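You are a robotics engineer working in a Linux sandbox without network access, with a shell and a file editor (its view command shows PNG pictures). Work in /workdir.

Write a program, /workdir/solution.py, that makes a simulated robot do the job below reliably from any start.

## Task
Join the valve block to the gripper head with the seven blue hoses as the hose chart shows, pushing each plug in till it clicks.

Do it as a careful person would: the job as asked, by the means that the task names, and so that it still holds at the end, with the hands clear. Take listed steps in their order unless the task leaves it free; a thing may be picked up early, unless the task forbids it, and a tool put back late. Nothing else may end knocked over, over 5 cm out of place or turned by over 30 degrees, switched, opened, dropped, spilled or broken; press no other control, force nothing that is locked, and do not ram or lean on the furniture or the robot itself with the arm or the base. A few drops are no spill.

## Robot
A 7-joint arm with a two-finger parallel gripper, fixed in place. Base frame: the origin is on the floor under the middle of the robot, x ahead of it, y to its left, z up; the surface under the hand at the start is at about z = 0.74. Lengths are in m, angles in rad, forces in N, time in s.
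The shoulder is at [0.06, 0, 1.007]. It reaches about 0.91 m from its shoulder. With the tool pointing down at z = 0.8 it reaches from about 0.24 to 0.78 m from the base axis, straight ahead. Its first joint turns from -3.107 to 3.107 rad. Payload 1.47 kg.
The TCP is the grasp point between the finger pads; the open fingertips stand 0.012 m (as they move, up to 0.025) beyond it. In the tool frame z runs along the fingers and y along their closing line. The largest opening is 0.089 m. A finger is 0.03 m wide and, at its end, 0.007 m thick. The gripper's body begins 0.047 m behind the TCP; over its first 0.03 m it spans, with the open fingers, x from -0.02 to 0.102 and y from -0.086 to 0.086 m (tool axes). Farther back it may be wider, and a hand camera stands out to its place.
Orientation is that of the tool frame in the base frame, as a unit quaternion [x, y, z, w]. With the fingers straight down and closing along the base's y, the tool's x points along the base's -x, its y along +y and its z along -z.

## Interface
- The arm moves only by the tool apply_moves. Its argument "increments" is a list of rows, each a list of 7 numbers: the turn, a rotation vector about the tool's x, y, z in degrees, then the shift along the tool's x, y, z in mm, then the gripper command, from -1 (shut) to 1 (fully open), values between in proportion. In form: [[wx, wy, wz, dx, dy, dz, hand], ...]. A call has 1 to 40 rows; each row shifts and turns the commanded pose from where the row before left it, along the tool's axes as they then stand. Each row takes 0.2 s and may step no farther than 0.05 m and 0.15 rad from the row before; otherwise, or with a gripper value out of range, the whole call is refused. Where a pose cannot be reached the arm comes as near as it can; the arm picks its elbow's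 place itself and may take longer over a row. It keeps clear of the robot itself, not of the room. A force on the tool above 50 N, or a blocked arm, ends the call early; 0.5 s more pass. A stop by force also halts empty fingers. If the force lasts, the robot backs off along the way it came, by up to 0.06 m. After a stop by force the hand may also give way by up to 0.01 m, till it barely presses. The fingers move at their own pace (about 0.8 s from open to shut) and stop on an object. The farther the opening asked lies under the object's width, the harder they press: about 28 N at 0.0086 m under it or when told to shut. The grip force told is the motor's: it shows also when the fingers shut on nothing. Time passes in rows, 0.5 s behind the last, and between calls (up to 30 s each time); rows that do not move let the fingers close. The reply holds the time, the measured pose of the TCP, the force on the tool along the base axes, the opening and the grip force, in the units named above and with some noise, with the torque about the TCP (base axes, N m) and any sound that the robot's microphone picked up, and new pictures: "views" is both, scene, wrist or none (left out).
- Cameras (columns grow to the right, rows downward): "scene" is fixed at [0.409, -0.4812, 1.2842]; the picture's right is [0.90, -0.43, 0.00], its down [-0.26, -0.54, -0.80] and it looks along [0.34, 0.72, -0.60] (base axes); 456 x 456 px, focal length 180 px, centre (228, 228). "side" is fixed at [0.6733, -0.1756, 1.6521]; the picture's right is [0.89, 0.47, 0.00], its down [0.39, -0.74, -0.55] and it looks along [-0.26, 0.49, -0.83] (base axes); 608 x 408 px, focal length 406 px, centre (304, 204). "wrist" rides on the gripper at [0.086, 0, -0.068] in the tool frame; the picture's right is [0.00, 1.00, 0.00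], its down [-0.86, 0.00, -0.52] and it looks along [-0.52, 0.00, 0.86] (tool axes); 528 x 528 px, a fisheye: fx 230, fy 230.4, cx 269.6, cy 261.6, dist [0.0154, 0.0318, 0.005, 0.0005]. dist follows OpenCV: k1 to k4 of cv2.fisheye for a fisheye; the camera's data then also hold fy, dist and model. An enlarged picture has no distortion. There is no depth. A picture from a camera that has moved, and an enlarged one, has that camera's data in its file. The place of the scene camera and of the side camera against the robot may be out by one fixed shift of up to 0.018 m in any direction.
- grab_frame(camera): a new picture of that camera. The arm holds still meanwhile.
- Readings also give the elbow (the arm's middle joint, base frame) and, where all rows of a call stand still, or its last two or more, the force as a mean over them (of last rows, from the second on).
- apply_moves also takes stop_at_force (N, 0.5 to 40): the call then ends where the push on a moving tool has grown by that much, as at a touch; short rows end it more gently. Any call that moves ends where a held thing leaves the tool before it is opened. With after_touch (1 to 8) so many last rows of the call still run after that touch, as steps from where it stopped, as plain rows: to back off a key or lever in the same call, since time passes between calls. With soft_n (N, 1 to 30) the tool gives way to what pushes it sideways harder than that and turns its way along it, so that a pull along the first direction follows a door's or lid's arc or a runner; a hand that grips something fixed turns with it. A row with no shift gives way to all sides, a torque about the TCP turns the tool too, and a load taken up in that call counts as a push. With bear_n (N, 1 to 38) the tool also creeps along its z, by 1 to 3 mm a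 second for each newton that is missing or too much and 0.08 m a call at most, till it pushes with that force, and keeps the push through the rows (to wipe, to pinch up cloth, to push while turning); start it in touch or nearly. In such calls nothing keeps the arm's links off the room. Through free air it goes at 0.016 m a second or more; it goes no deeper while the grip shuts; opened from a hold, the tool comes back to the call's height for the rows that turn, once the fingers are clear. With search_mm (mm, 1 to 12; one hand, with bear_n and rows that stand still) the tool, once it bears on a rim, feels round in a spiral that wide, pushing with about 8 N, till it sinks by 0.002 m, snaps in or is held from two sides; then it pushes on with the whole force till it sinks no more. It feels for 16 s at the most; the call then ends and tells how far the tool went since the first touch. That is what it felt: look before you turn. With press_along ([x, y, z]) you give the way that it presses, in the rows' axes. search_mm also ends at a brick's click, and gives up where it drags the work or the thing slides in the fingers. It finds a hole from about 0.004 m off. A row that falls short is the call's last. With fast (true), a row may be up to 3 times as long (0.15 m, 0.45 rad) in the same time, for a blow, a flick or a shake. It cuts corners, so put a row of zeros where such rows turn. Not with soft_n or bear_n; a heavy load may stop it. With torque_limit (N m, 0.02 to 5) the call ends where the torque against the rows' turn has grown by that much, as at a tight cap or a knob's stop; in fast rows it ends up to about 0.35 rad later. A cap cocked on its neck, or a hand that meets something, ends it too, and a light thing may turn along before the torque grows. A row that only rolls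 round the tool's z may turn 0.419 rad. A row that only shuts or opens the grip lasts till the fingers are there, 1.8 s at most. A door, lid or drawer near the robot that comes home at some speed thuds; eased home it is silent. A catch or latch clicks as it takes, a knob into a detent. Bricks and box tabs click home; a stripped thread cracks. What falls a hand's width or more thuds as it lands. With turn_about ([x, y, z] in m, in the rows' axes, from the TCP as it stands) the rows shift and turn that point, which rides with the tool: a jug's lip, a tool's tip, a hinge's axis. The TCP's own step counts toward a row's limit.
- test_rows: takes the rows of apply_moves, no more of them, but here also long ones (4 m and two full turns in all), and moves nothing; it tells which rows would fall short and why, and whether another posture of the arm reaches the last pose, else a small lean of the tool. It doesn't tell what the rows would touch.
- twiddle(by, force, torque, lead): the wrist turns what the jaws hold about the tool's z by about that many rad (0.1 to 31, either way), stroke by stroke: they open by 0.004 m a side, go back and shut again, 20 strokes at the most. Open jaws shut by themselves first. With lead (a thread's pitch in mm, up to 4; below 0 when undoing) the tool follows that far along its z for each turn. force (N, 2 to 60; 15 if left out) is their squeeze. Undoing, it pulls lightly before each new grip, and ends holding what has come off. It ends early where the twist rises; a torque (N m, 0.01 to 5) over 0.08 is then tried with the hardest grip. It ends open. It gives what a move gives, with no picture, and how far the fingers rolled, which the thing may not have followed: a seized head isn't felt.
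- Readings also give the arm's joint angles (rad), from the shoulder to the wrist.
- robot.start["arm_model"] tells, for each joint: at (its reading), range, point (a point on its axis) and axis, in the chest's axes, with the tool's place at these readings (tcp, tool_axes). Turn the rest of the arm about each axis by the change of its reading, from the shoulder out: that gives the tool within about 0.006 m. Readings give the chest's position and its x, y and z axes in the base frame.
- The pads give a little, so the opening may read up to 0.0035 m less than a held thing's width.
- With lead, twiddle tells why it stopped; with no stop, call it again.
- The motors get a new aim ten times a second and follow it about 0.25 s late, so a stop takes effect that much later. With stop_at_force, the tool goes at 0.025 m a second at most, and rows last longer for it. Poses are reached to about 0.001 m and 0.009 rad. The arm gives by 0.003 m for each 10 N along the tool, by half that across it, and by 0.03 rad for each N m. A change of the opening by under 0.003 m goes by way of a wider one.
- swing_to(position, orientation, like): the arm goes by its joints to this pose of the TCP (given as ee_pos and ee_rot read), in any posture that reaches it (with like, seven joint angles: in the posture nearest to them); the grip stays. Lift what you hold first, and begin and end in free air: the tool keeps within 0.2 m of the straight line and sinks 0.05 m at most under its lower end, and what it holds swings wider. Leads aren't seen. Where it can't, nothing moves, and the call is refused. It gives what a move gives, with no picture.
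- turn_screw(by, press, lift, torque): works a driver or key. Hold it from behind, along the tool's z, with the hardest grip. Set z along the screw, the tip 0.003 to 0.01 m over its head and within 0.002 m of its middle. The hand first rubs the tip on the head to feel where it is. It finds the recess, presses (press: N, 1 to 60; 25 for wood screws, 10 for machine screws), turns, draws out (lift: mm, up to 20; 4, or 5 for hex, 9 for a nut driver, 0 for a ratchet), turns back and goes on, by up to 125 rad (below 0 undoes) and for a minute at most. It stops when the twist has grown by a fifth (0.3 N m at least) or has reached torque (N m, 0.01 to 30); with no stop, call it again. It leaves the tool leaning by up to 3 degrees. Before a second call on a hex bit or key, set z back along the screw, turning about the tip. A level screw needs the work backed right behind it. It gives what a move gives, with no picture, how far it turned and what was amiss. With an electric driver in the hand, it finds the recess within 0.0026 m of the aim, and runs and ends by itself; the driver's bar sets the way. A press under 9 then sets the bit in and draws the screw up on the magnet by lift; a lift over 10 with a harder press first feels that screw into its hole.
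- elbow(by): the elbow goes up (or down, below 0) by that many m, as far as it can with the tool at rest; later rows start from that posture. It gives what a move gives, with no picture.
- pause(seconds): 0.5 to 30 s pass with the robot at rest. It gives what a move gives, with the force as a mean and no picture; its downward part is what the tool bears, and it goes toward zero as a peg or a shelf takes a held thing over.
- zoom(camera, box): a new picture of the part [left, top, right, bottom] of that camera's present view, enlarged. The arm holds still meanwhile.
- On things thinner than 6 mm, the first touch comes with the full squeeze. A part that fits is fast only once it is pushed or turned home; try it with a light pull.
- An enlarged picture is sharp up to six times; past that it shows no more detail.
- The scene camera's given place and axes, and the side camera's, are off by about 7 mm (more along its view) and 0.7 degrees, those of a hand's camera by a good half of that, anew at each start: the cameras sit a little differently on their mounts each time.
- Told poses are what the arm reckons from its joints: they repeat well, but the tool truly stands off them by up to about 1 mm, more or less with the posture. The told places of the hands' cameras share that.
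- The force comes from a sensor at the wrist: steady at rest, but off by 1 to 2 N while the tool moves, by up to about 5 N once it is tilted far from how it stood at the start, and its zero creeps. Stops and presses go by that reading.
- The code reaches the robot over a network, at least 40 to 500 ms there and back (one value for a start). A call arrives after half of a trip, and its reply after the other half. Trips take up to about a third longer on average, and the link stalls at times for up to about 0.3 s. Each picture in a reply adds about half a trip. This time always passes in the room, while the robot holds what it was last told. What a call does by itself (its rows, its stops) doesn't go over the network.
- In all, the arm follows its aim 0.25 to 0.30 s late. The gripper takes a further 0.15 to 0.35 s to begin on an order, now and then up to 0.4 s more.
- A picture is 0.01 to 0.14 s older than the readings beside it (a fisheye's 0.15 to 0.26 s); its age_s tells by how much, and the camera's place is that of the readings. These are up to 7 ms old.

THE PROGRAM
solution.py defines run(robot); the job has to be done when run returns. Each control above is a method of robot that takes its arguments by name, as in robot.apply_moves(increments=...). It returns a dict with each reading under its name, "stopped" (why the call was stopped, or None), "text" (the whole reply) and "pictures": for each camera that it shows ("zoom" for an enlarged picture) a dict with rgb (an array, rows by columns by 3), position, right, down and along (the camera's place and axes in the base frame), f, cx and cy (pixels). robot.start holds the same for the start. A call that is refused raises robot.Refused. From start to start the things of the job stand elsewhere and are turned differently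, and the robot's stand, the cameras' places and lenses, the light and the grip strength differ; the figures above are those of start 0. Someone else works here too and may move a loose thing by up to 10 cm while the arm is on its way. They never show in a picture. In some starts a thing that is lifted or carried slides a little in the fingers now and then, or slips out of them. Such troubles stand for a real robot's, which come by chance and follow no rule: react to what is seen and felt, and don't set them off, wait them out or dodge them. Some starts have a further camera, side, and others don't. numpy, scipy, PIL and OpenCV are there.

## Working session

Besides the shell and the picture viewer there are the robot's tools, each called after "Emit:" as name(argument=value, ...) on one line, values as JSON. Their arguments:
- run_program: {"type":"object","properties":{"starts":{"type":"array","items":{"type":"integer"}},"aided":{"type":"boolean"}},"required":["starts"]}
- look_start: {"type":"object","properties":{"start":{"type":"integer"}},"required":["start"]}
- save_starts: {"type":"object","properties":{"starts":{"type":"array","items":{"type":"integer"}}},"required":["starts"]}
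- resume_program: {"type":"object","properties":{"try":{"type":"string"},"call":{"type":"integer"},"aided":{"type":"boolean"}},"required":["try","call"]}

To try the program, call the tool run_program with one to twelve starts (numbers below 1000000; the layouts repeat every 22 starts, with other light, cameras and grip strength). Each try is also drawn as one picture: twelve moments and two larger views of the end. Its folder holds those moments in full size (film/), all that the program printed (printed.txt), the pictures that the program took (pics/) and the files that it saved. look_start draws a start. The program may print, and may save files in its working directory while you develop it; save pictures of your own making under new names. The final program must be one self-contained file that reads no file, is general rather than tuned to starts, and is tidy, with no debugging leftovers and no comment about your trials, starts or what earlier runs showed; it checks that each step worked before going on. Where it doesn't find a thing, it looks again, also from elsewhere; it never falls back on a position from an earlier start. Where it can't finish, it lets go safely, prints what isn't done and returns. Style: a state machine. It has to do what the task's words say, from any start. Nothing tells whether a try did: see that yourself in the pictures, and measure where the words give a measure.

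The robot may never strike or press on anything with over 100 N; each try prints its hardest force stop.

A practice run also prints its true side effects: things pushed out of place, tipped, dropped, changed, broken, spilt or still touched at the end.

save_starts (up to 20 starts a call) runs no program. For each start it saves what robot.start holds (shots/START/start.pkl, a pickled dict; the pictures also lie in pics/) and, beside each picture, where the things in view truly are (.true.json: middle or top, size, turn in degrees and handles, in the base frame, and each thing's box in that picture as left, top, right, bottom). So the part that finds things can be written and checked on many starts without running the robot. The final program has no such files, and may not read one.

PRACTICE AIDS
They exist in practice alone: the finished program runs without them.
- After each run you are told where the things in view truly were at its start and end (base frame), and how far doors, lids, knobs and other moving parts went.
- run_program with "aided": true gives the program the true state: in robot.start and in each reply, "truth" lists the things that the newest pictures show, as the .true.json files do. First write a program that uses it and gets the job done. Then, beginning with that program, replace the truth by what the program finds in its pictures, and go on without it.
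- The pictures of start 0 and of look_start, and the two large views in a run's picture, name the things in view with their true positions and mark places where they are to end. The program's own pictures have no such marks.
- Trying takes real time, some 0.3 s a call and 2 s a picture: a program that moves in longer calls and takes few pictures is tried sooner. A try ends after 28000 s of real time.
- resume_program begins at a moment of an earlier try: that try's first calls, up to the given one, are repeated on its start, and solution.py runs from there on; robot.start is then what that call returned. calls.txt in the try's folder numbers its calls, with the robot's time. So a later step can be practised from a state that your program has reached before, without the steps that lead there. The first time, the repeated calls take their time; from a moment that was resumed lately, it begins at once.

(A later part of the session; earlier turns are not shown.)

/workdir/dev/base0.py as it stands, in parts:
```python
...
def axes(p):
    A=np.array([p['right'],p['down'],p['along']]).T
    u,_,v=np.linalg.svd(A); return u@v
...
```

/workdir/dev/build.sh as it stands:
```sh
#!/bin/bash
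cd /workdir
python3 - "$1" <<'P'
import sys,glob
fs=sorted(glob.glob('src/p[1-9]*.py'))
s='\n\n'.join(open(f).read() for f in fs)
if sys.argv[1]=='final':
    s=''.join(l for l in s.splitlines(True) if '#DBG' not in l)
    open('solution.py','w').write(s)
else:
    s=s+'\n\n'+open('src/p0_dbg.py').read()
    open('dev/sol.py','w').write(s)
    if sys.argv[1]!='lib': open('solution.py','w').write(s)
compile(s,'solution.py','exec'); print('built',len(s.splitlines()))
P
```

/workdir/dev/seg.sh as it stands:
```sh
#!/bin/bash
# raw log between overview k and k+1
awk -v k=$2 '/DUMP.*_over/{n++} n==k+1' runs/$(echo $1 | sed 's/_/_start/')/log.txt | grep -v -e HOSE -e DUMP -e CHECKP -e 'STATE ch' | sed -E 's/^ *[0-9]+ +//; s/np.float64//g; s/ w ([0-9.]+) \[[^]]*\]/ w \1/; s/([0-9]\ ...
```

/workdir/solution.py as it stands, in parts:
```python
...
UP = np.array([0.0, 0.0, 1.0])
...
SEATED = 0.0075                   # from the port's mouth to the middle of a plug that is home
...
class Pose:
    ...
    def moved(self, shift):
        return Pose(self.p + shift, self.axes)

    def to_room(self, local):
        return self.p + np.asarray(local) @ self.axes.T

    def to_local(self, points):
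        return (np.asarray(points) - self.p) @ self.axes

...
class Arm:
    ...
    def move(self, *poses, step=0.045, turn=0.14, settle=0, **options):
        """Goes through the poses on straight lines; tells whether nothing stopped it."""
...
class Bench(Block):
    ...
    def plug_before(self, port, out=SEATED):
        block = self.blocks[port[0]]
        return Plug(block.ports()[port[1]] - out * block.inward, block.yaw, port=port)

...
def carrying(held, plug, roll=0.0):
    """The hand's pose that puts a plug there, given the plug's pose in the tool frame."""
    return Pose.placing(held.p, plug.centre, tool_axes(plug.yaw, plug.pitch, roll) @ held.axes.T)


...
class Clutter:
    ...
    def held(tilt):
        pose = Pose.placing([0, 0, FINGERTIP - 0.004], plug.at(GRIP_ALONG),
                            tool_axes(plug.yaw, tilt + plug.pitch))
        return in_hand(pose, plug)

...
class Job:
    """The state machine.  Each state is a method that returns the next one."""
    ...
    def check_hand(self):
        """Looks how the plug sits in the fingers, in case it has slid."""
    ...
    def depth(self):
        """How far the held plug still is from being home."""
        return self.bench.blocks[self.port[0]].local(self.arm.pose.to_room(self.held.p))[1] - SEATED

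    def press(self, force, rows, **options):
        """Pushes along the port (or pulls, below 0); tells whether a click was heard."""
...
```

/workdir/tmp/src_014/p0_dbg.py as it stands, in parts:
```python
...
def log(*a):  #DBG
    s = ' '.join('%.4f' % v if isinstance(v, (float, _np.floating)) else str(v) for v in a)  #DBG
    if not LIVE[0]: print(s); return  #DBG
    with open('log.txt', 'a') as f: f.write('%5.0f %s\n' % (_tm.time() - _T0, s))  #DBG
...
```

View /workdir/tmp/a.png

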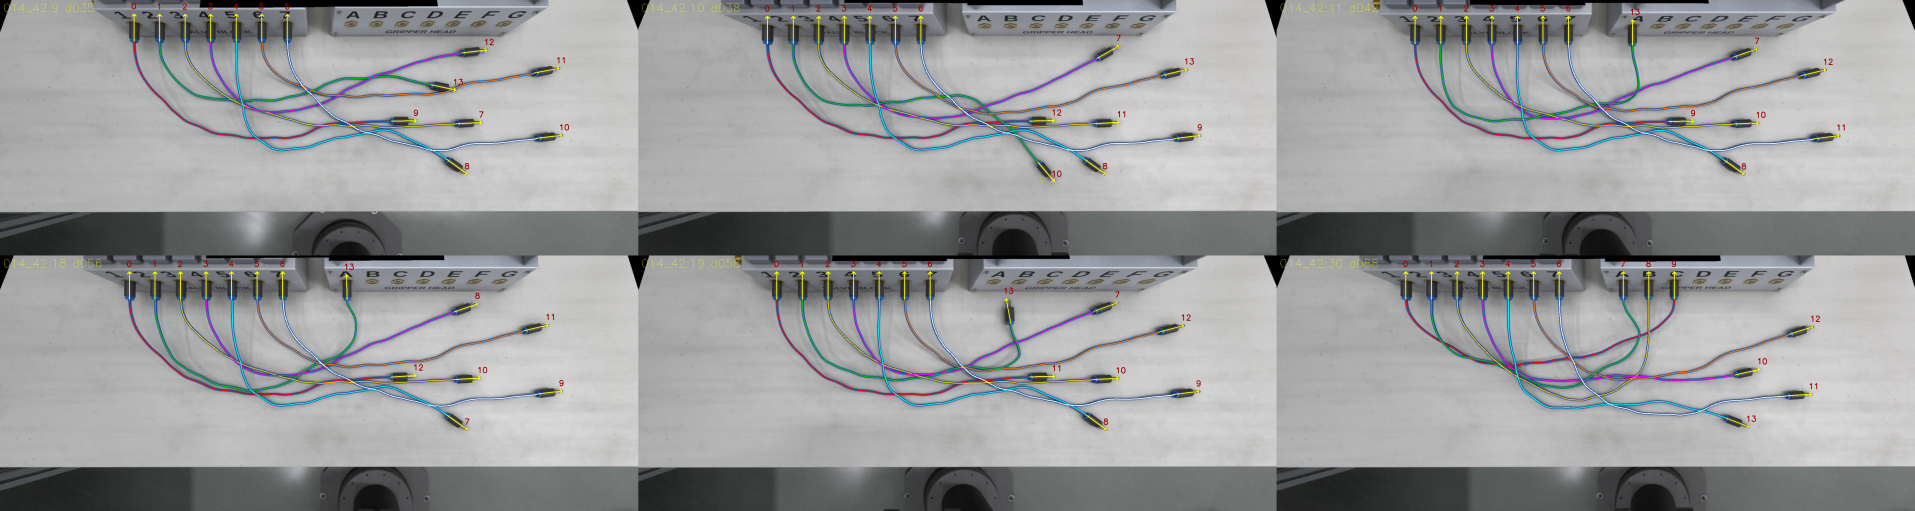

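```bash
cd /workdir; dev/seg.sh 014_42 30 | sed -n '45,54p'; echo; dev/seg.sh 014_28 0 130 | sed -n '6,56p' | grep -v STATE; echo; dev/seg.sh 014_42 31 | grep -A9 'in hand' ; grep -h -e pop -e thud -e click runs/01[234]*/log.txt | wc -l; grep -c -e pop -e thud runs/01[234]*/log.txt | grep -v ':0'; grep -n -e 'passed its limit' -e pop runs/014_start42/log.txt | cut -c1-100
```

```text
. 944.2 [ 0.3996 -0.4637 0.8106] F [-17.38 23.32 11.6 ] w 0.0140 
pressed 32 -0.0019 [ 0.0019 0.0002 -0.001 ]
. 946.0 [ 0.3996 -0.4637 0.8106] F [-19.19 25.46 12.8 ] w 0.0140 
pressed 32 -0.0019 [ 0.0019 0.0002 -0.001 ]
. 947.2 [ 0.3972 -0.4609 0.8105] F [-1.34 3.43 0.75] w 0.0140 
pressed -4 0.0016 [-0.0016 -0. -0.001 ]
. 948.7 [ 0.3804 -0.4441 0.8102] F [0.3 0.8 0.1] w 0.0140 
. 950.1 [ 0.3497 -0.4132 0.8091] F [ 0.3 0.7 -0.1] w 0.0140 
TROUBLE the plug did not click into port D
STATE recover

hover fit 0.7841 [-0.0001 0.0009 0.0004] [-0.4555 -1.9335]
grip 1.0960 0.0260 [3.9319 7. ] 0.0013
. 43.1 [0.4538 0.1125 0.8146] F [ 0.26 0.14 -0.14] w 0.0264 
. 44.0 [0.4546 0.1148 0.7877] F [ 0.6 0. -0.3] w 0.0264 
. 45.4 [0.4535 0.1133 0.7698] F [ 0. -0.3 0.1] w 0.0264 
. 46.9 [0.4534 0.1133 0.7702] F [ 0.13 -0.4 0.68] w 0.0140 
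. 47.7 [0.4409 0.1207 0.7797] F [ 0.1 0.3 -0.1] w 0.0140 
. 52.0 [0.471 0.2934 0.8108] F [0.3 0. 0.2] w 0.0140 
in hand 0.8108 0.0140 [-0.0003 -0.0005 -0.0008] [ 0.1159 -4.9632]
. 53.4 [0.4969 0.3203 0.8115] F [ 0.2 0. -0.2] w 0.0140 
. 54.3 [0.5043 0.3271 0.8116] F [ 0. 0.2 -0.1] w 0.0140 
. 72.0 [0.5139 0.3393 0.8133] F [-5.13 -5.85 0.2 ] w 0.0140 [0.0023, 0.0044, 0.0008] 
pressed 20 0.0048 [-0.0048 0.0001 -0.0016]
. 73.8 [0.5144 0.3396 0.8136] F [-13.64 -13.08 1.81] w 0.0140 
pressed 20 0.0046 [-0.0046 0.0002 -0.0018]
. 75.7 [0.5144 0.3397 0.8136] F [-14.46 -13.87 2.17] w 0.0140 
pressed 20 0.0045 [-0.0045 0.0002 -0.0018]
. 77.0 [0.5137 0.3392 0.8129] F [-0.2 -0.7 -0.5] w 0.0140 stopped in row 1: the force on the tool changed by as much as was aske
. 78.6 [0.4759 0.2983 0.8159] F [ 0.1 -0.3 0. ] w 0.0140 
in hand 0.9206 0.0140 [-0.0008 -0.0003 -0.0006] [ 0.1925 -4.8699]
. 80.0 [0.4986 0.3213 0.8082] F [0.4 0. 0.2] w 0.0140 
. 80.9 [0.5032 0.3278 0.8082] F [ 0.6 -0.5 -0.4] w 0.0140 
. 87.9 [0.5194 0.3422 0.8117] F [-7.06 -7.41 2.26] w 0.0140 [0.011, 0.0102, 0.0034] stopped in row 3: it sank and bears again, or 
pressed 26 0.0007 [-0.0007 0.0002 0.0008]
. 89.8 [0.5194 0.3422 0.8118] F [-18.35 -15.71 9.22] w 0.0140 
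pressed 26 0.0007 [-0.0007 0.0002 0.0007]
. 91.6 [0.5194 0.3422 0.8118] F [-19.75 -16.72 9.75] w 0.0140 
pressed 26 0.0007 [-0.0007 0.0002 0.0007]
. 92.9 [0.5158 0.3387 0.812 ] F [-0.92 -0.67 -0.45] w 0.0140 
pressed -4 0.0055 [-0.0055 0.0002 0.0004]
. 94.4 [0.4993 0.3223 0.8114] F [0.2 0.2 0.3] w 0.0140 
. 95.9 [0.4699 0.293 0.8116] F [0.6 0.3 0.1] w 0.0140 
in hand 0.9352 0.0140 [-0.0036 -0.0003 -0.0007] [-0.0063 1.9719]
. 97.3 [0.501 0.3245 0.8138] F [0.1 0.1 0.2] w 0.0140 
. 98.2 [0.5069 0.3295 0.8135] F [ 0.5 0.6 -0.1] w 0.0140 
. 102.4 [0.5203 0.3429 0.811 ] F [-6.28 -5.5 0.5 ] w 0.0140 [0.0055, 0.0055, 0.0004] stopped in row 3: it sank and bears again, or
pressed 32 0.0019 [-0.0019 0. 0. ]
. 104.2 [0.5203 0.343 0.811 ] F [-21.69 -19.35 11.92] w 0.0140 
pressed 32 0.0018 [-0.0018 -0. 0. ]
. 106.1 [0.5203 0.343 0.811 ] F [-23.52 -21.14 13.49] w 0.0140 
pressed 32 0.0018 [-0.0018 -0. 0. ]
. 107.5 [0.52 0.3427 0.8108] F [-0.3 -0.5 0.4] w 0.0140 stopped in row 1: the force on the tool changed by as much as was aske
. 109.2 [0.478 0.3017 0.8109] F [0.6 0. 0. ] w 0.0140 
TROUBLE the plug did not click into port 7
lay down [-0.1821 0.16 0.007 ] 91.3721 0.0060
. 113.2 [0.331 0.3311 0.7844] F [ 0.3 0.7 -0.3] w 0.0140 
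. 114.1 [0.3299 0.3304 0.7855] F [ 0.7 0.5 -0.1] w 0.0140 

in hand 0.8419 0.0140 [-0.0006 -0.0002 0.0023] [-0.2636 -6.8206]
. 985.5 [ 0.3763 -0.4398 0.809 ] F [ 0.1 0.8 -0.1] w 0.0140 
. 986.4 [ 0.3819 -0.4462 0.8087] F [ 0. 0.8 -0.3] w 0.0140 
. 989.9 [ 0.397 -0.461 0.8105] F [-4.48 5.8 1.76] w 0.0137 snap [0.0086, -0.0086, 0.0019] stopped in row 3: it sank and bears again, or is held from two sides; 
pressed 20 -0.0002 [ 0.0002 -0.0001 -0.001 ]
. 991.1 [ 0.3969 -0.4608 0.8103] F [ 3.13 -3.4 -2.89] w 0.0137 
pressed -4 -0.0002 [ 0.0002 -0.0001 -0.0009]
STATE release
. 992.8 [ 0.397 -0.4607 0.8104] F [-0.26 1.17 0.06] w 0.0209 
. 993.8 [ 0.387 -0.4514 0.8393] F [-0.2 0.9 -0.2] w 0.0209 
7
runs/013_start19/log.txt:1
runs/013_start20/log.txt:1
runs/013_start21/log.txt:1
runs/014_start42/log.txt:2
489:  795    . 426.5000 [ 0.4534 -0.3651  0.7936] F [-10.5   6.3  14.9] w 0.0000 [-1.1  0.4  0.3  2.
606:  931    . 512.5000 [ 0.4508 -0.3673  0.7988] F [-8.7  6.5 10.6] w 0.0000 [-1.   0.4  0.3  2.5  
607:  934    . 513.5000 [ 0.4513 -0.3673  0.7951] F [-9.1  6.8 13. ] w 0.0000 [-1.   0.4  0.3  2.5  
706: 1056    . 583.1000 [ 0.4167 -0.3114  0.8396] F [ 0.6  0.2 -0.4] w 0.0029 [-0.   0.2 -0.7  2.2  
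1148: 1718    . 934.3000 [ 0.3792 -0.444   0.8096] F [ 0.2  0.7 -0.1] w 0.0140 [-1.   0.4  0.1  1.9 
```

```bash
cd /workdir; cat > dev/t15.py <<'E'
import re,glob,sys,numpy as np
np.set_printoptions(precision=1,suppress=True,linewidth=200)
rows=[]
for f in sorted(glob.glob('/workdir/runs/%s/log.txt'%sys.argv[1])):
    L=open(f).read().splitlines()
    for i,l in enumerate(L):
        if ' pressed ' in l:
            p=L[i-1]; force=float(l.split()[2]); v=np.array(re.search(r'\[(.*)\]',l)[1].split(),float)*1000
            F=np.array(re.search(r'F \[([^]]*)\]',p)[1].split(),float)
            t=float(p.split()[2]); t0=float([q for q in L[:i-1] if '    . ' in q][-1].split()[2])
            rows.append((f[14:-8],force,'snap' in p,', ' in p.split('] ',3)[-1][:30],v,np.hypot(*F[:2]),F[2],t-t0,p[-60:]))
for name,sel in (('search+snap',lambda r:r[3] and r[2]),('search nosnap',lambda r:r[3] and not r[2]),('push+snap',lambda r:r[1]>0 and not r[3] and r[2]),('push nosnap',lambda r:r[1]>0 and not r[3] and not r[2]),('pull',lambda r:r[1]<0 and not r[2]),('pull+snap',lambda r:r[1]<0 and r[2])):
    R=[r for r in rows if sel(r)]; print(name,len(R))
    if R:
        A=np.array([[*r[4],r[5],r[6],r[7]] for r in R])
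        for q in (0,5,50,95,100): print('   ',q,np.percentile(A,q,axis=0))
E
python3 dev/t15.py '01[234]*'
```

```text
search+snap 291
    0 [-2.  -1.8 -1.3  5.4 -0.8  3.3]
    5 [ 0.  -1.  -0.8  6.1  0.4  3.7]
    50 [ 1.2  0.  -0.1  7.1  1.6  4.7]
    95 [ 2.1  0.9  1.9  8.4  2.3 12.3]
    100 [ 2.4  1.6  4.3 10.   2.9 19.2]
search nosnap 7
    0 [-4.8  0.  -4.2  7.2 -0.1  4.2]
    5 [-4.4  0.  -3.4  7.4 -0.   4.3]
    50 [-0.7  0.2 -1.   8.4  0.8  7. ]
    95 [ 1.9  1.2  0.6  9.9  2.5 18.2]
    100 [ 1.9  1.6  0.8 10.2  2.6 18.4]
push+snap 1
    0 [ 1.9  0.2 -1.1 23.6 10.5  1.8]
    5 [ 1.9  0.2 -1.1 23.6 10.5  1.8]
    50 [ 1.9  0.2 -1.1 23.6 10.5  1.8]
    95 [ 1.9  0.2 -1.1 23.6 10.5  1.8]
    100 [ 1.9  0.2 -1.1 23.6 10.5  1.8]
push nosnap 12
    0 [-4.6  0.  -1.8 15.2  1.8  1.8]
    5 [-4.5 -0.  -1.8 17.2  2.   1.8]
    50 [ 0.2  0.2 -1.  22.2  9.   1.8]
    95 [ 1.9  1.5  0.7 31.7 13.1  1.9]
    100 [ 1.9  1.5  0.7 31.9 13.5  1.9]
pull 296
    0 [-5.5 -1.8 -5.8  0.7 -4.6  0.8]
    5 [-0.2 -1.  -0.8  4.  -3.2  1.2]
    50 [ 1.1  0.   0.   4.9 -2.5  1.3]
    95 [ 2.1  1.   1.9  5.6 -1.5  1.6]
    100 [2.4 2.7 4.3 6.2 2.9 1.7]
pull+snap 0
```

```bash
cd /workdir; grep -c snap runs/014_start42/log.txt; grep -h 'left the tool' runs/014_start42/log.txt | cut -c1-50; dev/build.sh dev; cat >> solution.py <<'E'

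def _exp(self):
    arm, bench = self.arm, self.bench
    fr = bench.plug_before(self.port).frame
    def say(tag):
        r = arm.reply
        c = arm.pose.to_room(self.held.p)
        F = arm.force @ fr.axes; M = (np.array(r['moment']) + np.cross(arm.pose.p - fr.to_room([SEATED, 0, 0]), arm.force)) @ fr.axes
        ax = arm.pose.axes @ self.held.axes[:, 0]
        log('EXP', tag, 'pos', np.round(1000 * fr.to_local(c), 1), 'pitch %.1f' % np.degrees(np.arcsin(ax[2])), 'F', np.round(F, 1), 'M', np.round(M, 2), r.get('heard', ''), (r['stopped'] or '')[:20])
    def pose(depth, pitch=0, dy=0, dz=0):
        p = bench.plug_before(self.port, SEATED + depth)
        p = replace(p, pitch=pitch, centre=p.centre + (dz - 0.016 * pitch) * UP + dy * fr.axes[:, 1])
        return carrying(self.held, p)
    def pull_out():
        for k in range(14):
            arm.move(arm.pose.moved(-0.0012 * fr.axes[:, 0]), settle=2); say('back')
            if self.depth() > 0.007: break
        arm.move(pose(0.06), settle=1)
        self.check_hand()
    self.check_hand()
    n = len(bench.filled)
    pitch, dy, dz = [(0, 0, 0), (-6, 0, 0), (6, 0, 0), (0, 0, 0.0025), (0, 0.0025, 0)][n]
    log('EXP ======', pitch, dy, dz)
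    a = (np.radians(pitch), dy, dz)
    arm.move(pose(0.03, *a)); arm.move(pose(0.017, *a), settle=2); say('start')
    for k in range(16):
        arm.move(arm.pose.moved(0.0018 * fr.axes[:, 0]), settle=2); say('in')
        if arm.reply.get('heard') or np.linalg.norm(arm.force) > 30: break
    if n == 0:
        log('EXP', arm.reply['text'])
        pull_out()
        arm.move(pose(0.018), settle=1)
        self.press(20, 3); say('press')
        self.press(20, 3); say('press')
        self.press(2, 3); say('ease')
        self.press(-4, 3); say('pull')
        try:
            self.press(15, 5, soft_n=1); say('soft')
        except Exception as e: log('EXP', e)
    if n == 4: return None
    arm.move(arm.pose.moved(arm.force / 6600), settle=2); say('relax')
    return self.release
Job.insert = _exp
E
```

```text
16
  759    . 406.8000 [ 0.472  -0.3735  0.818 ] F [-
built 1980
```

Emit:
run_program(starts=[24])

```text
start 24: the program ran to its end; ended at 303 s after 243 calls; force stops 0; side effects: air hose a is still touched; picture: runs/015_start24/film.png
truly, at the start (base frame, m): blue air hose middle [0.247, -0.263, 0.743]; hose plug middle [0.436, -0.065, 0.747], turned -44.0 degrees; hose plug middle [0.053, -0.456, 0.747], turned 135.0 degrees; blue air hose middle [0.347, -0.19, 0.743]; hose plug middle [0.518, 0.023, 0.747], turned -38.0 degrees; hose plug middle [0.177, -0.404, 0.747], turned 144.0 degrees; blue air hose middle [0.293, -0.319, 0.743]; hose plug middle [0.478, -0.117, 0.747], turned -43.0 degrees; hose plug middle [0.106, -0.519, 0.747], turned 137.0 degrees; blue air hose middle [0.386, -0.273, 0.743]; hose plug middle [0.569, -0.07, 0.747], turned -42.0 degrees; hose plug middle [0.201, -0.475, 0.747], turned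 138.0 degrees; blue air hose middle [0.348, -0.355, 0.743]; hose plug middle [0.539, -0.159, 0.747], turned -44.0 degrees; hose plug middle [0.158, -0.552, 0.747], turned 136.0 degrees; blue air hose middle [0.501, -0.302, 0.744]
truly, at the end (base frame, m): blue air hose middle [0.296, -0.319, 0.755]; hose plug middle [0.543, -0.324, 0.788], turned -134.0 degrees; hose plug middle [0.065, -0.444, 0.747], turned 132.0 degrees; blue air hose middle [0.348, -0.19, 0.743]; hose plug middle [0.519, 0.022, 0.747], turned -38.0 degrees; hose plug middle [0.178, -0.405, 0.747], turned 144.0 degrees; blue air hose middle [0.277, -0.378, 0.752]; hose plug middle [0.491, -0.384, 0.788], turned -135.0 degrees; hose plug middle [0.083, -0.545, 0.747], turned 137.0 degrees; blue air hose middle [0.381, -0.305, 0.752]; hose plug middle [0.604, -0.271, 0.788], turned -135.0 degrees; hose plug middle [0.191, -0.485, 0.747], turned 136.0 degrees; blue air hose middle [0.334, -0.379, 0.752]; hose plug middle [0.518, -0.355, 0.788], turned -135.0 degrees; hose plug middle [0.149, -0.556, 0.747], turned 131.0 degrees; blue air hose middle [0.502, -0.303, 0.744]
Chart: 1-C, 2-A, 3-B, 4-F, 5-D, 6-G, 7-E
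```

```bash
cd /workdir; grep -e EXP -e 'in hand' runs/015_start24/log.txt | cut -c7-150 | tr -s ' ' | sed 's/EXP //' | awk '!(/^in pos/ && /F \[ ?-?0\.[0-9]? -?0\.[0-9]? -?0\.[0-9]? ?\]/)'
```

```text
in hand 0.9007 0.0141 [-0.0006 0.0003 0.0009] [0.2551 0.6932]
====== 0 0 0
start pos [-17.5 0.5 -0. ] pitch -0.1 F [0.1 0.1 0.3] M [ 0.02 -0.04 -0. ] 
in pos [-10. -0. -0.2] pitch 0.0 F [-0.6 -1.1 -0.2] M [ 0.01 -0.01 -0.01] 
in pos [-9.4 -0.1 -0.2] pitch -0.2 F [-2. -1.8 -0.6] M [-0.02 -0.01 0.01] 
in pos [-8.2 -0. -0.1] pitch -0.2 F [-4. -1.9 -1.7] M [-0.01 0.06 0. ] 
in pos [-5.2 -0.2 -0.1] pitch -0.1 F [-2.4 -2. -0.9] M [ 0.03 0.01 -0.03] 
in pos [-4.3 -0.4 -0.1] pitch -0.2 F [-4.9 -1.9 -2.2] M [ 0.01 0.02 -0.02] 
in pos [-3.8 -0.4 -0.1] pitch -0.4 F [-6.5 -1.9 -2.9] M [ 0.04 0.05 -0.03] 
in pos [-3.2 -0.1 -0.3] pitch -0.5 F [-9.1 -2.1 -4. ] M [ 0.06 0.02 -0.03] 
in pos [-2.3 -0.2 -0.3] pitch -0.6 F [-11.8 -2.2 -5. ] M [ 0.04 0.03 -0.03] 
in pos [ 0.1 -0.1 -0.1] pitch -0.6 F [-10.1 -1.8 -3.9] M [ 0.04 0. -0.03] 
in pos [ 1.8 -0.3 -0.2] pitch -0.6 F [-9.9 -2.2 -4. ] M [ 0.05 0.07 -0.03] snap 
t: 78.8
back pos [ 1.8 -0.3 -0.3] pitch -0.4 F [-7.1 -1.9 -2.6] M [ 0.01 0.01 -0.02] 
back pos [ 1.8 -0.2 -0.2] pitch -0.2 F [-5.2 -2.5 -1.7] M [-0.03 -0.01 -0.02] 
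back pos [ 1.7 -0.3 -0.1] pitch -0.2 F [-1.9 -2.3 -0.3] M [ 0.02 -0.02 -0.04] 
back pos [ 1.8 -0.3 -0.1] pitch 0.0 F [ 1.7 -2. 1.1] M [ 0.05 -0.03 -0.04] 
back pos [ 1.8 -0.2 -0.1] pitch 0.1 F [ 4. -2.6 1.8] M [ 0.03 -0.05 -0.03] 
back pos [ 1.8 -0.3 -0.1] pitch 0.4 F [ 7.4 -2.4 3.3] M [ 0.07 -0.01 -0.05] 
back pos [ 1.4 -0.3 -0. ] pitch 0.4 F [ 9.8 -2.4 4.3] M [-0.02 -0.05 -0.03] 
back pos [ 0.7 -0.3 -0.1] pitch 0.4 F [ 9.9 -2.4 5.5] M [ 0. -0.06 -0.04] 
back pos [-0.9 -0. 0. ] pitch 0.2 F [10.1 -2.7 5.7] M [-0.04 -0.07 -0.03] 
back pos [-1.5 -0. -0. ] pitch 0.4 F [ 9.9 -2.2 5.6] M [ 0.01 -0.07 -0.04] 
back pos [-5.8 0. -0.3] pitch 0.0 F [ 3.3 -2.6 2.5] M [ 0.01 -0.04 -0.01] 
back pos [-6.8 -0. -0.2] pitch 0.1 F [ 3.2 -1.9 1.8] M [ 0. 0. -0.01] 
back pos [-10.2 -0.1 -0.5] pitch -0.1 F [ 0.2 -2.4 1.9] M [ 0.02 0.02 -0.02] pop 
in hand 0.8119 0.0137 [-0.0005 0.0004 0.0009] [0.0948 0.9229]
press pos [-3.5 -0.3 -0.2] pitch -0.4 F [-4.1 0.2 -1.4] M [-0.02 0. 0. ] 
press pos [ 1.9 -0.4 -0.3] pitch -0.7 F [-11.5 0.9 -4.6] M [-0.01 0.09 -0.02] snap 
ease pos [ 1.8 -0.4 -0.2] pitch -0.2 F [-2.9 0.3 -0.4] M [-0.01 -0.03 -0.03] 
pull pos [ 1.8 -0.4 -0.2] pitch 0.2 F [5.2 0.3 3. ] M [-0.04 -0.06 -0.01] 
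soft pos [ 2.1 -0.4 -0.1] pitch -1.5 F [-11.3 0.1 -3.2] M [ 0.02 0.02 -0.05] 
relax pos [ 2.1 -0.4 -0.1] pitch -1.3 F [-7.7 -0.2 2. ] M [-0.03 0.01 -0.01] 
in hand 0.8758 0.0141 [-0.0016 0.0003 0.0011] [0.4354 0.1311]
====== -6 0 0
start pos [-17.6 0.6 -1.1] pitch -5.7 F [ 0.3 -0.5 0.2] M [-0.08 0. 0.02] 
in pos [-9.8 0.4 -1.7] pitch -5.6 F [-1.3 -1.2 -1.2] M [-0.01 -0.04 0. ] 
in pos [-9.2 0.3 -1.7] pitch -5.7 F [-2. -1.9 -1. ] M [-0.04 -0.01 0.01] 
in pos [-7.9 0. -1.8] pitch -5.8 F [-4.8 -2. -3. ] M [-0.04 0.02 0.02] 
in pos [-6.3 0.1 -1.5] pitch -5.7 F [-3.9 -2. -2.6] M [-0.07 -0.03 -0. ] 
in pos [-4.8 0.2 -1.3] pitch -6.0 F [-4.4 -2.1 -1.8] M [-0.06 0. 0.01] 
in pos [-4.8 0.1 -1.5] pitch -6.1 F [-8.9 -1.2 -3.8] M [-0.08 0.05 0.01] 
in pos [-4.5 0. -1.5] pitch -6.2 F [-12.2 -1.4 -5. ] M [-0.05 0.13 0.01] 
in pos [-3.5 0.1 -1.1] pitch -6.3 F [-14.5 -1.4 -6.1] M [-0.05 0.09 0.01] 
in pos [-2.5 0.1 -1.1] pitch -6.5 F [-16.3 -1.3 -7. ] M [-0.06 0.08 0.01] 
in pos [ 1.3 -0. -0.2] pitch -6.3 F [-12.7 -1.1 -4.1] M [-0.05 0.11 -0.01] snap 
relax pos [ 1.4 -0. -0.2] pitch -6.1 F [-4.6 -1.4 0.7] M [-0.02 0.01 -0.02] 
in hand 0.8614 0.0141 [-0.0014 0.0005 0.001 ] [0.1979 0.3951]
====== 6 0 0
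start pos [-16.7 -1. 1.9] pitch 5.9 F [-0.6 0.2 0.8] M [ 0.01 0.12 -0.02] 
in pos [-13.2 -0.3 1.9] pitch 5.9 F [-0.8 0.3 1.1] M [ 0.05 0.17 -0.03] 
in pos [-11.1 -0.7 2. ] pitch 5.9 F [-0.5 0.2 1. ] M [ 0.05 0.11 -0.04] 
in pos [-9.9 -0.2 2.2] pitch 5.7 F [-1.4 0.5 1.4] M [ 0.02 0.13 -0.01] 
in pos [-8.8 -0.2 2.2] pitch 5.6 F [-3.8 1.2 1.5] M [ 0.05 0.11 -0.03] 
in pos [-7.9 -0.1 2.1] pitch 5.5 F [-6.3 1.6 0.6] M [-0. 0.12 -0.02] 
in pos [-6.9 -0.3 1.8] pitch 5.5 F [-7.9 1.2 -0.2] M [ 0.07 0.13 -0.04] 
in pos [-4.7 -0.2 1.7] pitch 5.5 F [-7. 1.5 -0.5] M [ 0.04 0.12 -0.02] 
in pos [-4.6 -0.2 2.2] pitch 5.2 F [-11. 1.9 -2.8] M [0.02 0.04 0. ] 
in pos [-4.4 -0.3 2.3] pitch 5.0 F [-13.7 1.9 -3. ] M [ 0. 0.09 -0. ] 
in pos [-4.1 -0.2 2.8] pitch 4.9 F [-16.2 2. -3.6] M [ 0.06 0.05 -0. ] 
in pos [-3.5 -0.3 2.9] pitch 4.7 F [-20.7 2.7 -5.7] M [ 0.05 0.03 -0. ] 
in pos [-3.3 -0.3 2.9] pitch 4.4 F [-21. 2.7 -5.2] M [ 0.05 -0.02 -0. ] 
in pos [-1.7 -0.3 3.6] pitch 4.3 F [-23.4 2.7 -5.7] M [ 0.04 -0.04 -0.01] 
in pos [-0.7 -0.2 4.4] pitch 4.1 F [-24.1 3.2 -5.4] M [ 0.12 -0.03 -0.02] 
in pos [ 1. -0.3 5.3] pitch 4.1 F [-24.5 2.9 -5. ] M [ 0.05 -0.07 -0.01] 
relax pos [ 1.1 -0.2 5.3] pitch 4.4 F [-13.9 1.5 0. ] M [ 0.04 -0.12 -0.02] 
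in hand 0.8871 0.0141 [-0.0009 0.0006 0.0009] [0.2615 0.2331]
====== 0 0 0.0025
start pos [-16.8 -0.3 -2.7] pitch -0.1 F [ 0.2 -0.1 0.6] M [ 0.01 0.04 -0.01] 
in pos [-12.1 -0.2 -1.7] pitch -0.0 F [-1.3 0.3 1.8] M [-0.01 0. -0. ] 
in pos [-11.4 -0.3 -1.5] pitch -0.2 F [-4.7 1.1 2.2] M [ 0.01 0.05 -0. ] 
in pos [-9.2 0.1 -0.1] pitch -0.3 F [-3.2 0.7 4. ] M [0.02 0.07 0.01] 
in pos [-7. -0. -0.1] pitch -0.3 F [-3.7 0.6 3.8] M [-0.04 0.05 -0.01] 
in pos [-5.9 -0.2 -0.4] pitch -0.3 F [-3.5 0.9 4.4] M [0.03 0.01 0.01] 
in pos [-4.8 -0.3 -0.1] pitch -0.5 F [-4.8 0.9 4.5] M [-0.01 0. -0. ] 
in pos [-4.1 -0.2 -0.3] pitch -0.6 F [-7.6 1.5 3. ] M [-0.04 0.04 0. ] 
in pos [-3.3 -0.1 -0.5] pitch -0.5 F [-10.1 1.2 0.8] M [-0.02 0.09 0. ] 
in pos [-2.7 -0. -0.3] pitch -0.7 F [-12.4 1.9 0. ] M [-0.03 0.13 0.02] 
in pos [ 0. 0. -0.4] pitch -0.7 F [-10.3 1.6 2.2] M [-0.02 0.05 0.01] 
in pos [ 1.7 -0.1 -0.2] pitch -0.7 F [-10.1 1.8 2.6] M [-0.05 0.03 0.01] snap 
relax pos [ 1.7 -0.1 -0.1] pitch -0.5 F [-8.8 1.4 1.9] M [-0.03 0.06 0. ] 
in hand 0.8525 0.0141 [-0.0012 0.0003 0.0012] [0.3366 0.0176]
====== 0 0.0025 0
start pos [-16.9 2.7 -0.6] pitch 0.1 F [-0.2 -0.3 0.6] M [-0.05 0.08 0.01] 
in pos [-12.6 2.1 -0.1] pitch -0.2 F [-2.1 -1.5 0.6] M [-0.06 0.04 -0. ] 
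in pos [-11. 0.2 0.2] pitch -0.1 F [-2.7 -3.1 0.2] M [-0.02 0.03 -0.02] 
in pos [-9.8 0.3 -0.1] pitch -0.2 F [-3. -3.1 1.3] M [-0.03 0.08 -0.01] 
in pos [-7.7 -0.1 0.1] pitch -0.2 F [-3.4 -2.9 1.4] M [-0.04 0.03 -0.02] 
in pos [-6.1 0.2 0.1] pitch -0.2 F [-3.6 -2.8 1.4] M [-0. 0.06 -0.02] 
in pos [-5.3 0.1 0.2] pitch -0.4 F [-4.7 -2.9 0.9] M [ 0.03 0.05 -0.01] 
in pos [-4.7 0.2 0.1] pitch -0.4 F [-7. -2.6 -0.3] M [-0.02 0.07 -0.01] 
in pos [-3.7 0. -0.1] pitch -0.5 F [-9.8 -2.4 -1.6] M [-0.02 0.07 -0.02] 
in pos [-3.1 0.1 -0.1] pitch -0.7 F [-12.2 -1.5 -2.7] M [-0.03 0.1 -0.01] 
in pos [-0.5 0.1 -0. ] pitch -0.6 F [-10.7 -1.6 -2. ] M [-0.03 0.07 -0.02] 
in pos [1.4 0.1 0.2] pitch -0.6 F [-10.6 -2.1 -1.7] M [-0.06 0.04 -0.01] snap 
```

```bash
cd /workdir && dev/build.sh dev && wc -l solution.py src/*.py
```

```text
built 1980
  1980 solution.py
    37 src/p0_dbg.py
   398 src/p1_base.py
   141 src/p2_blocks.py
    65 src/p2b_chart.py
   124 src/p3_plugs.py
    88 src/p4_table.py
   242 src/p5_hoses.py
   291 src/p6_grips.py
   578 src/p9_job.py
  3944 total
```

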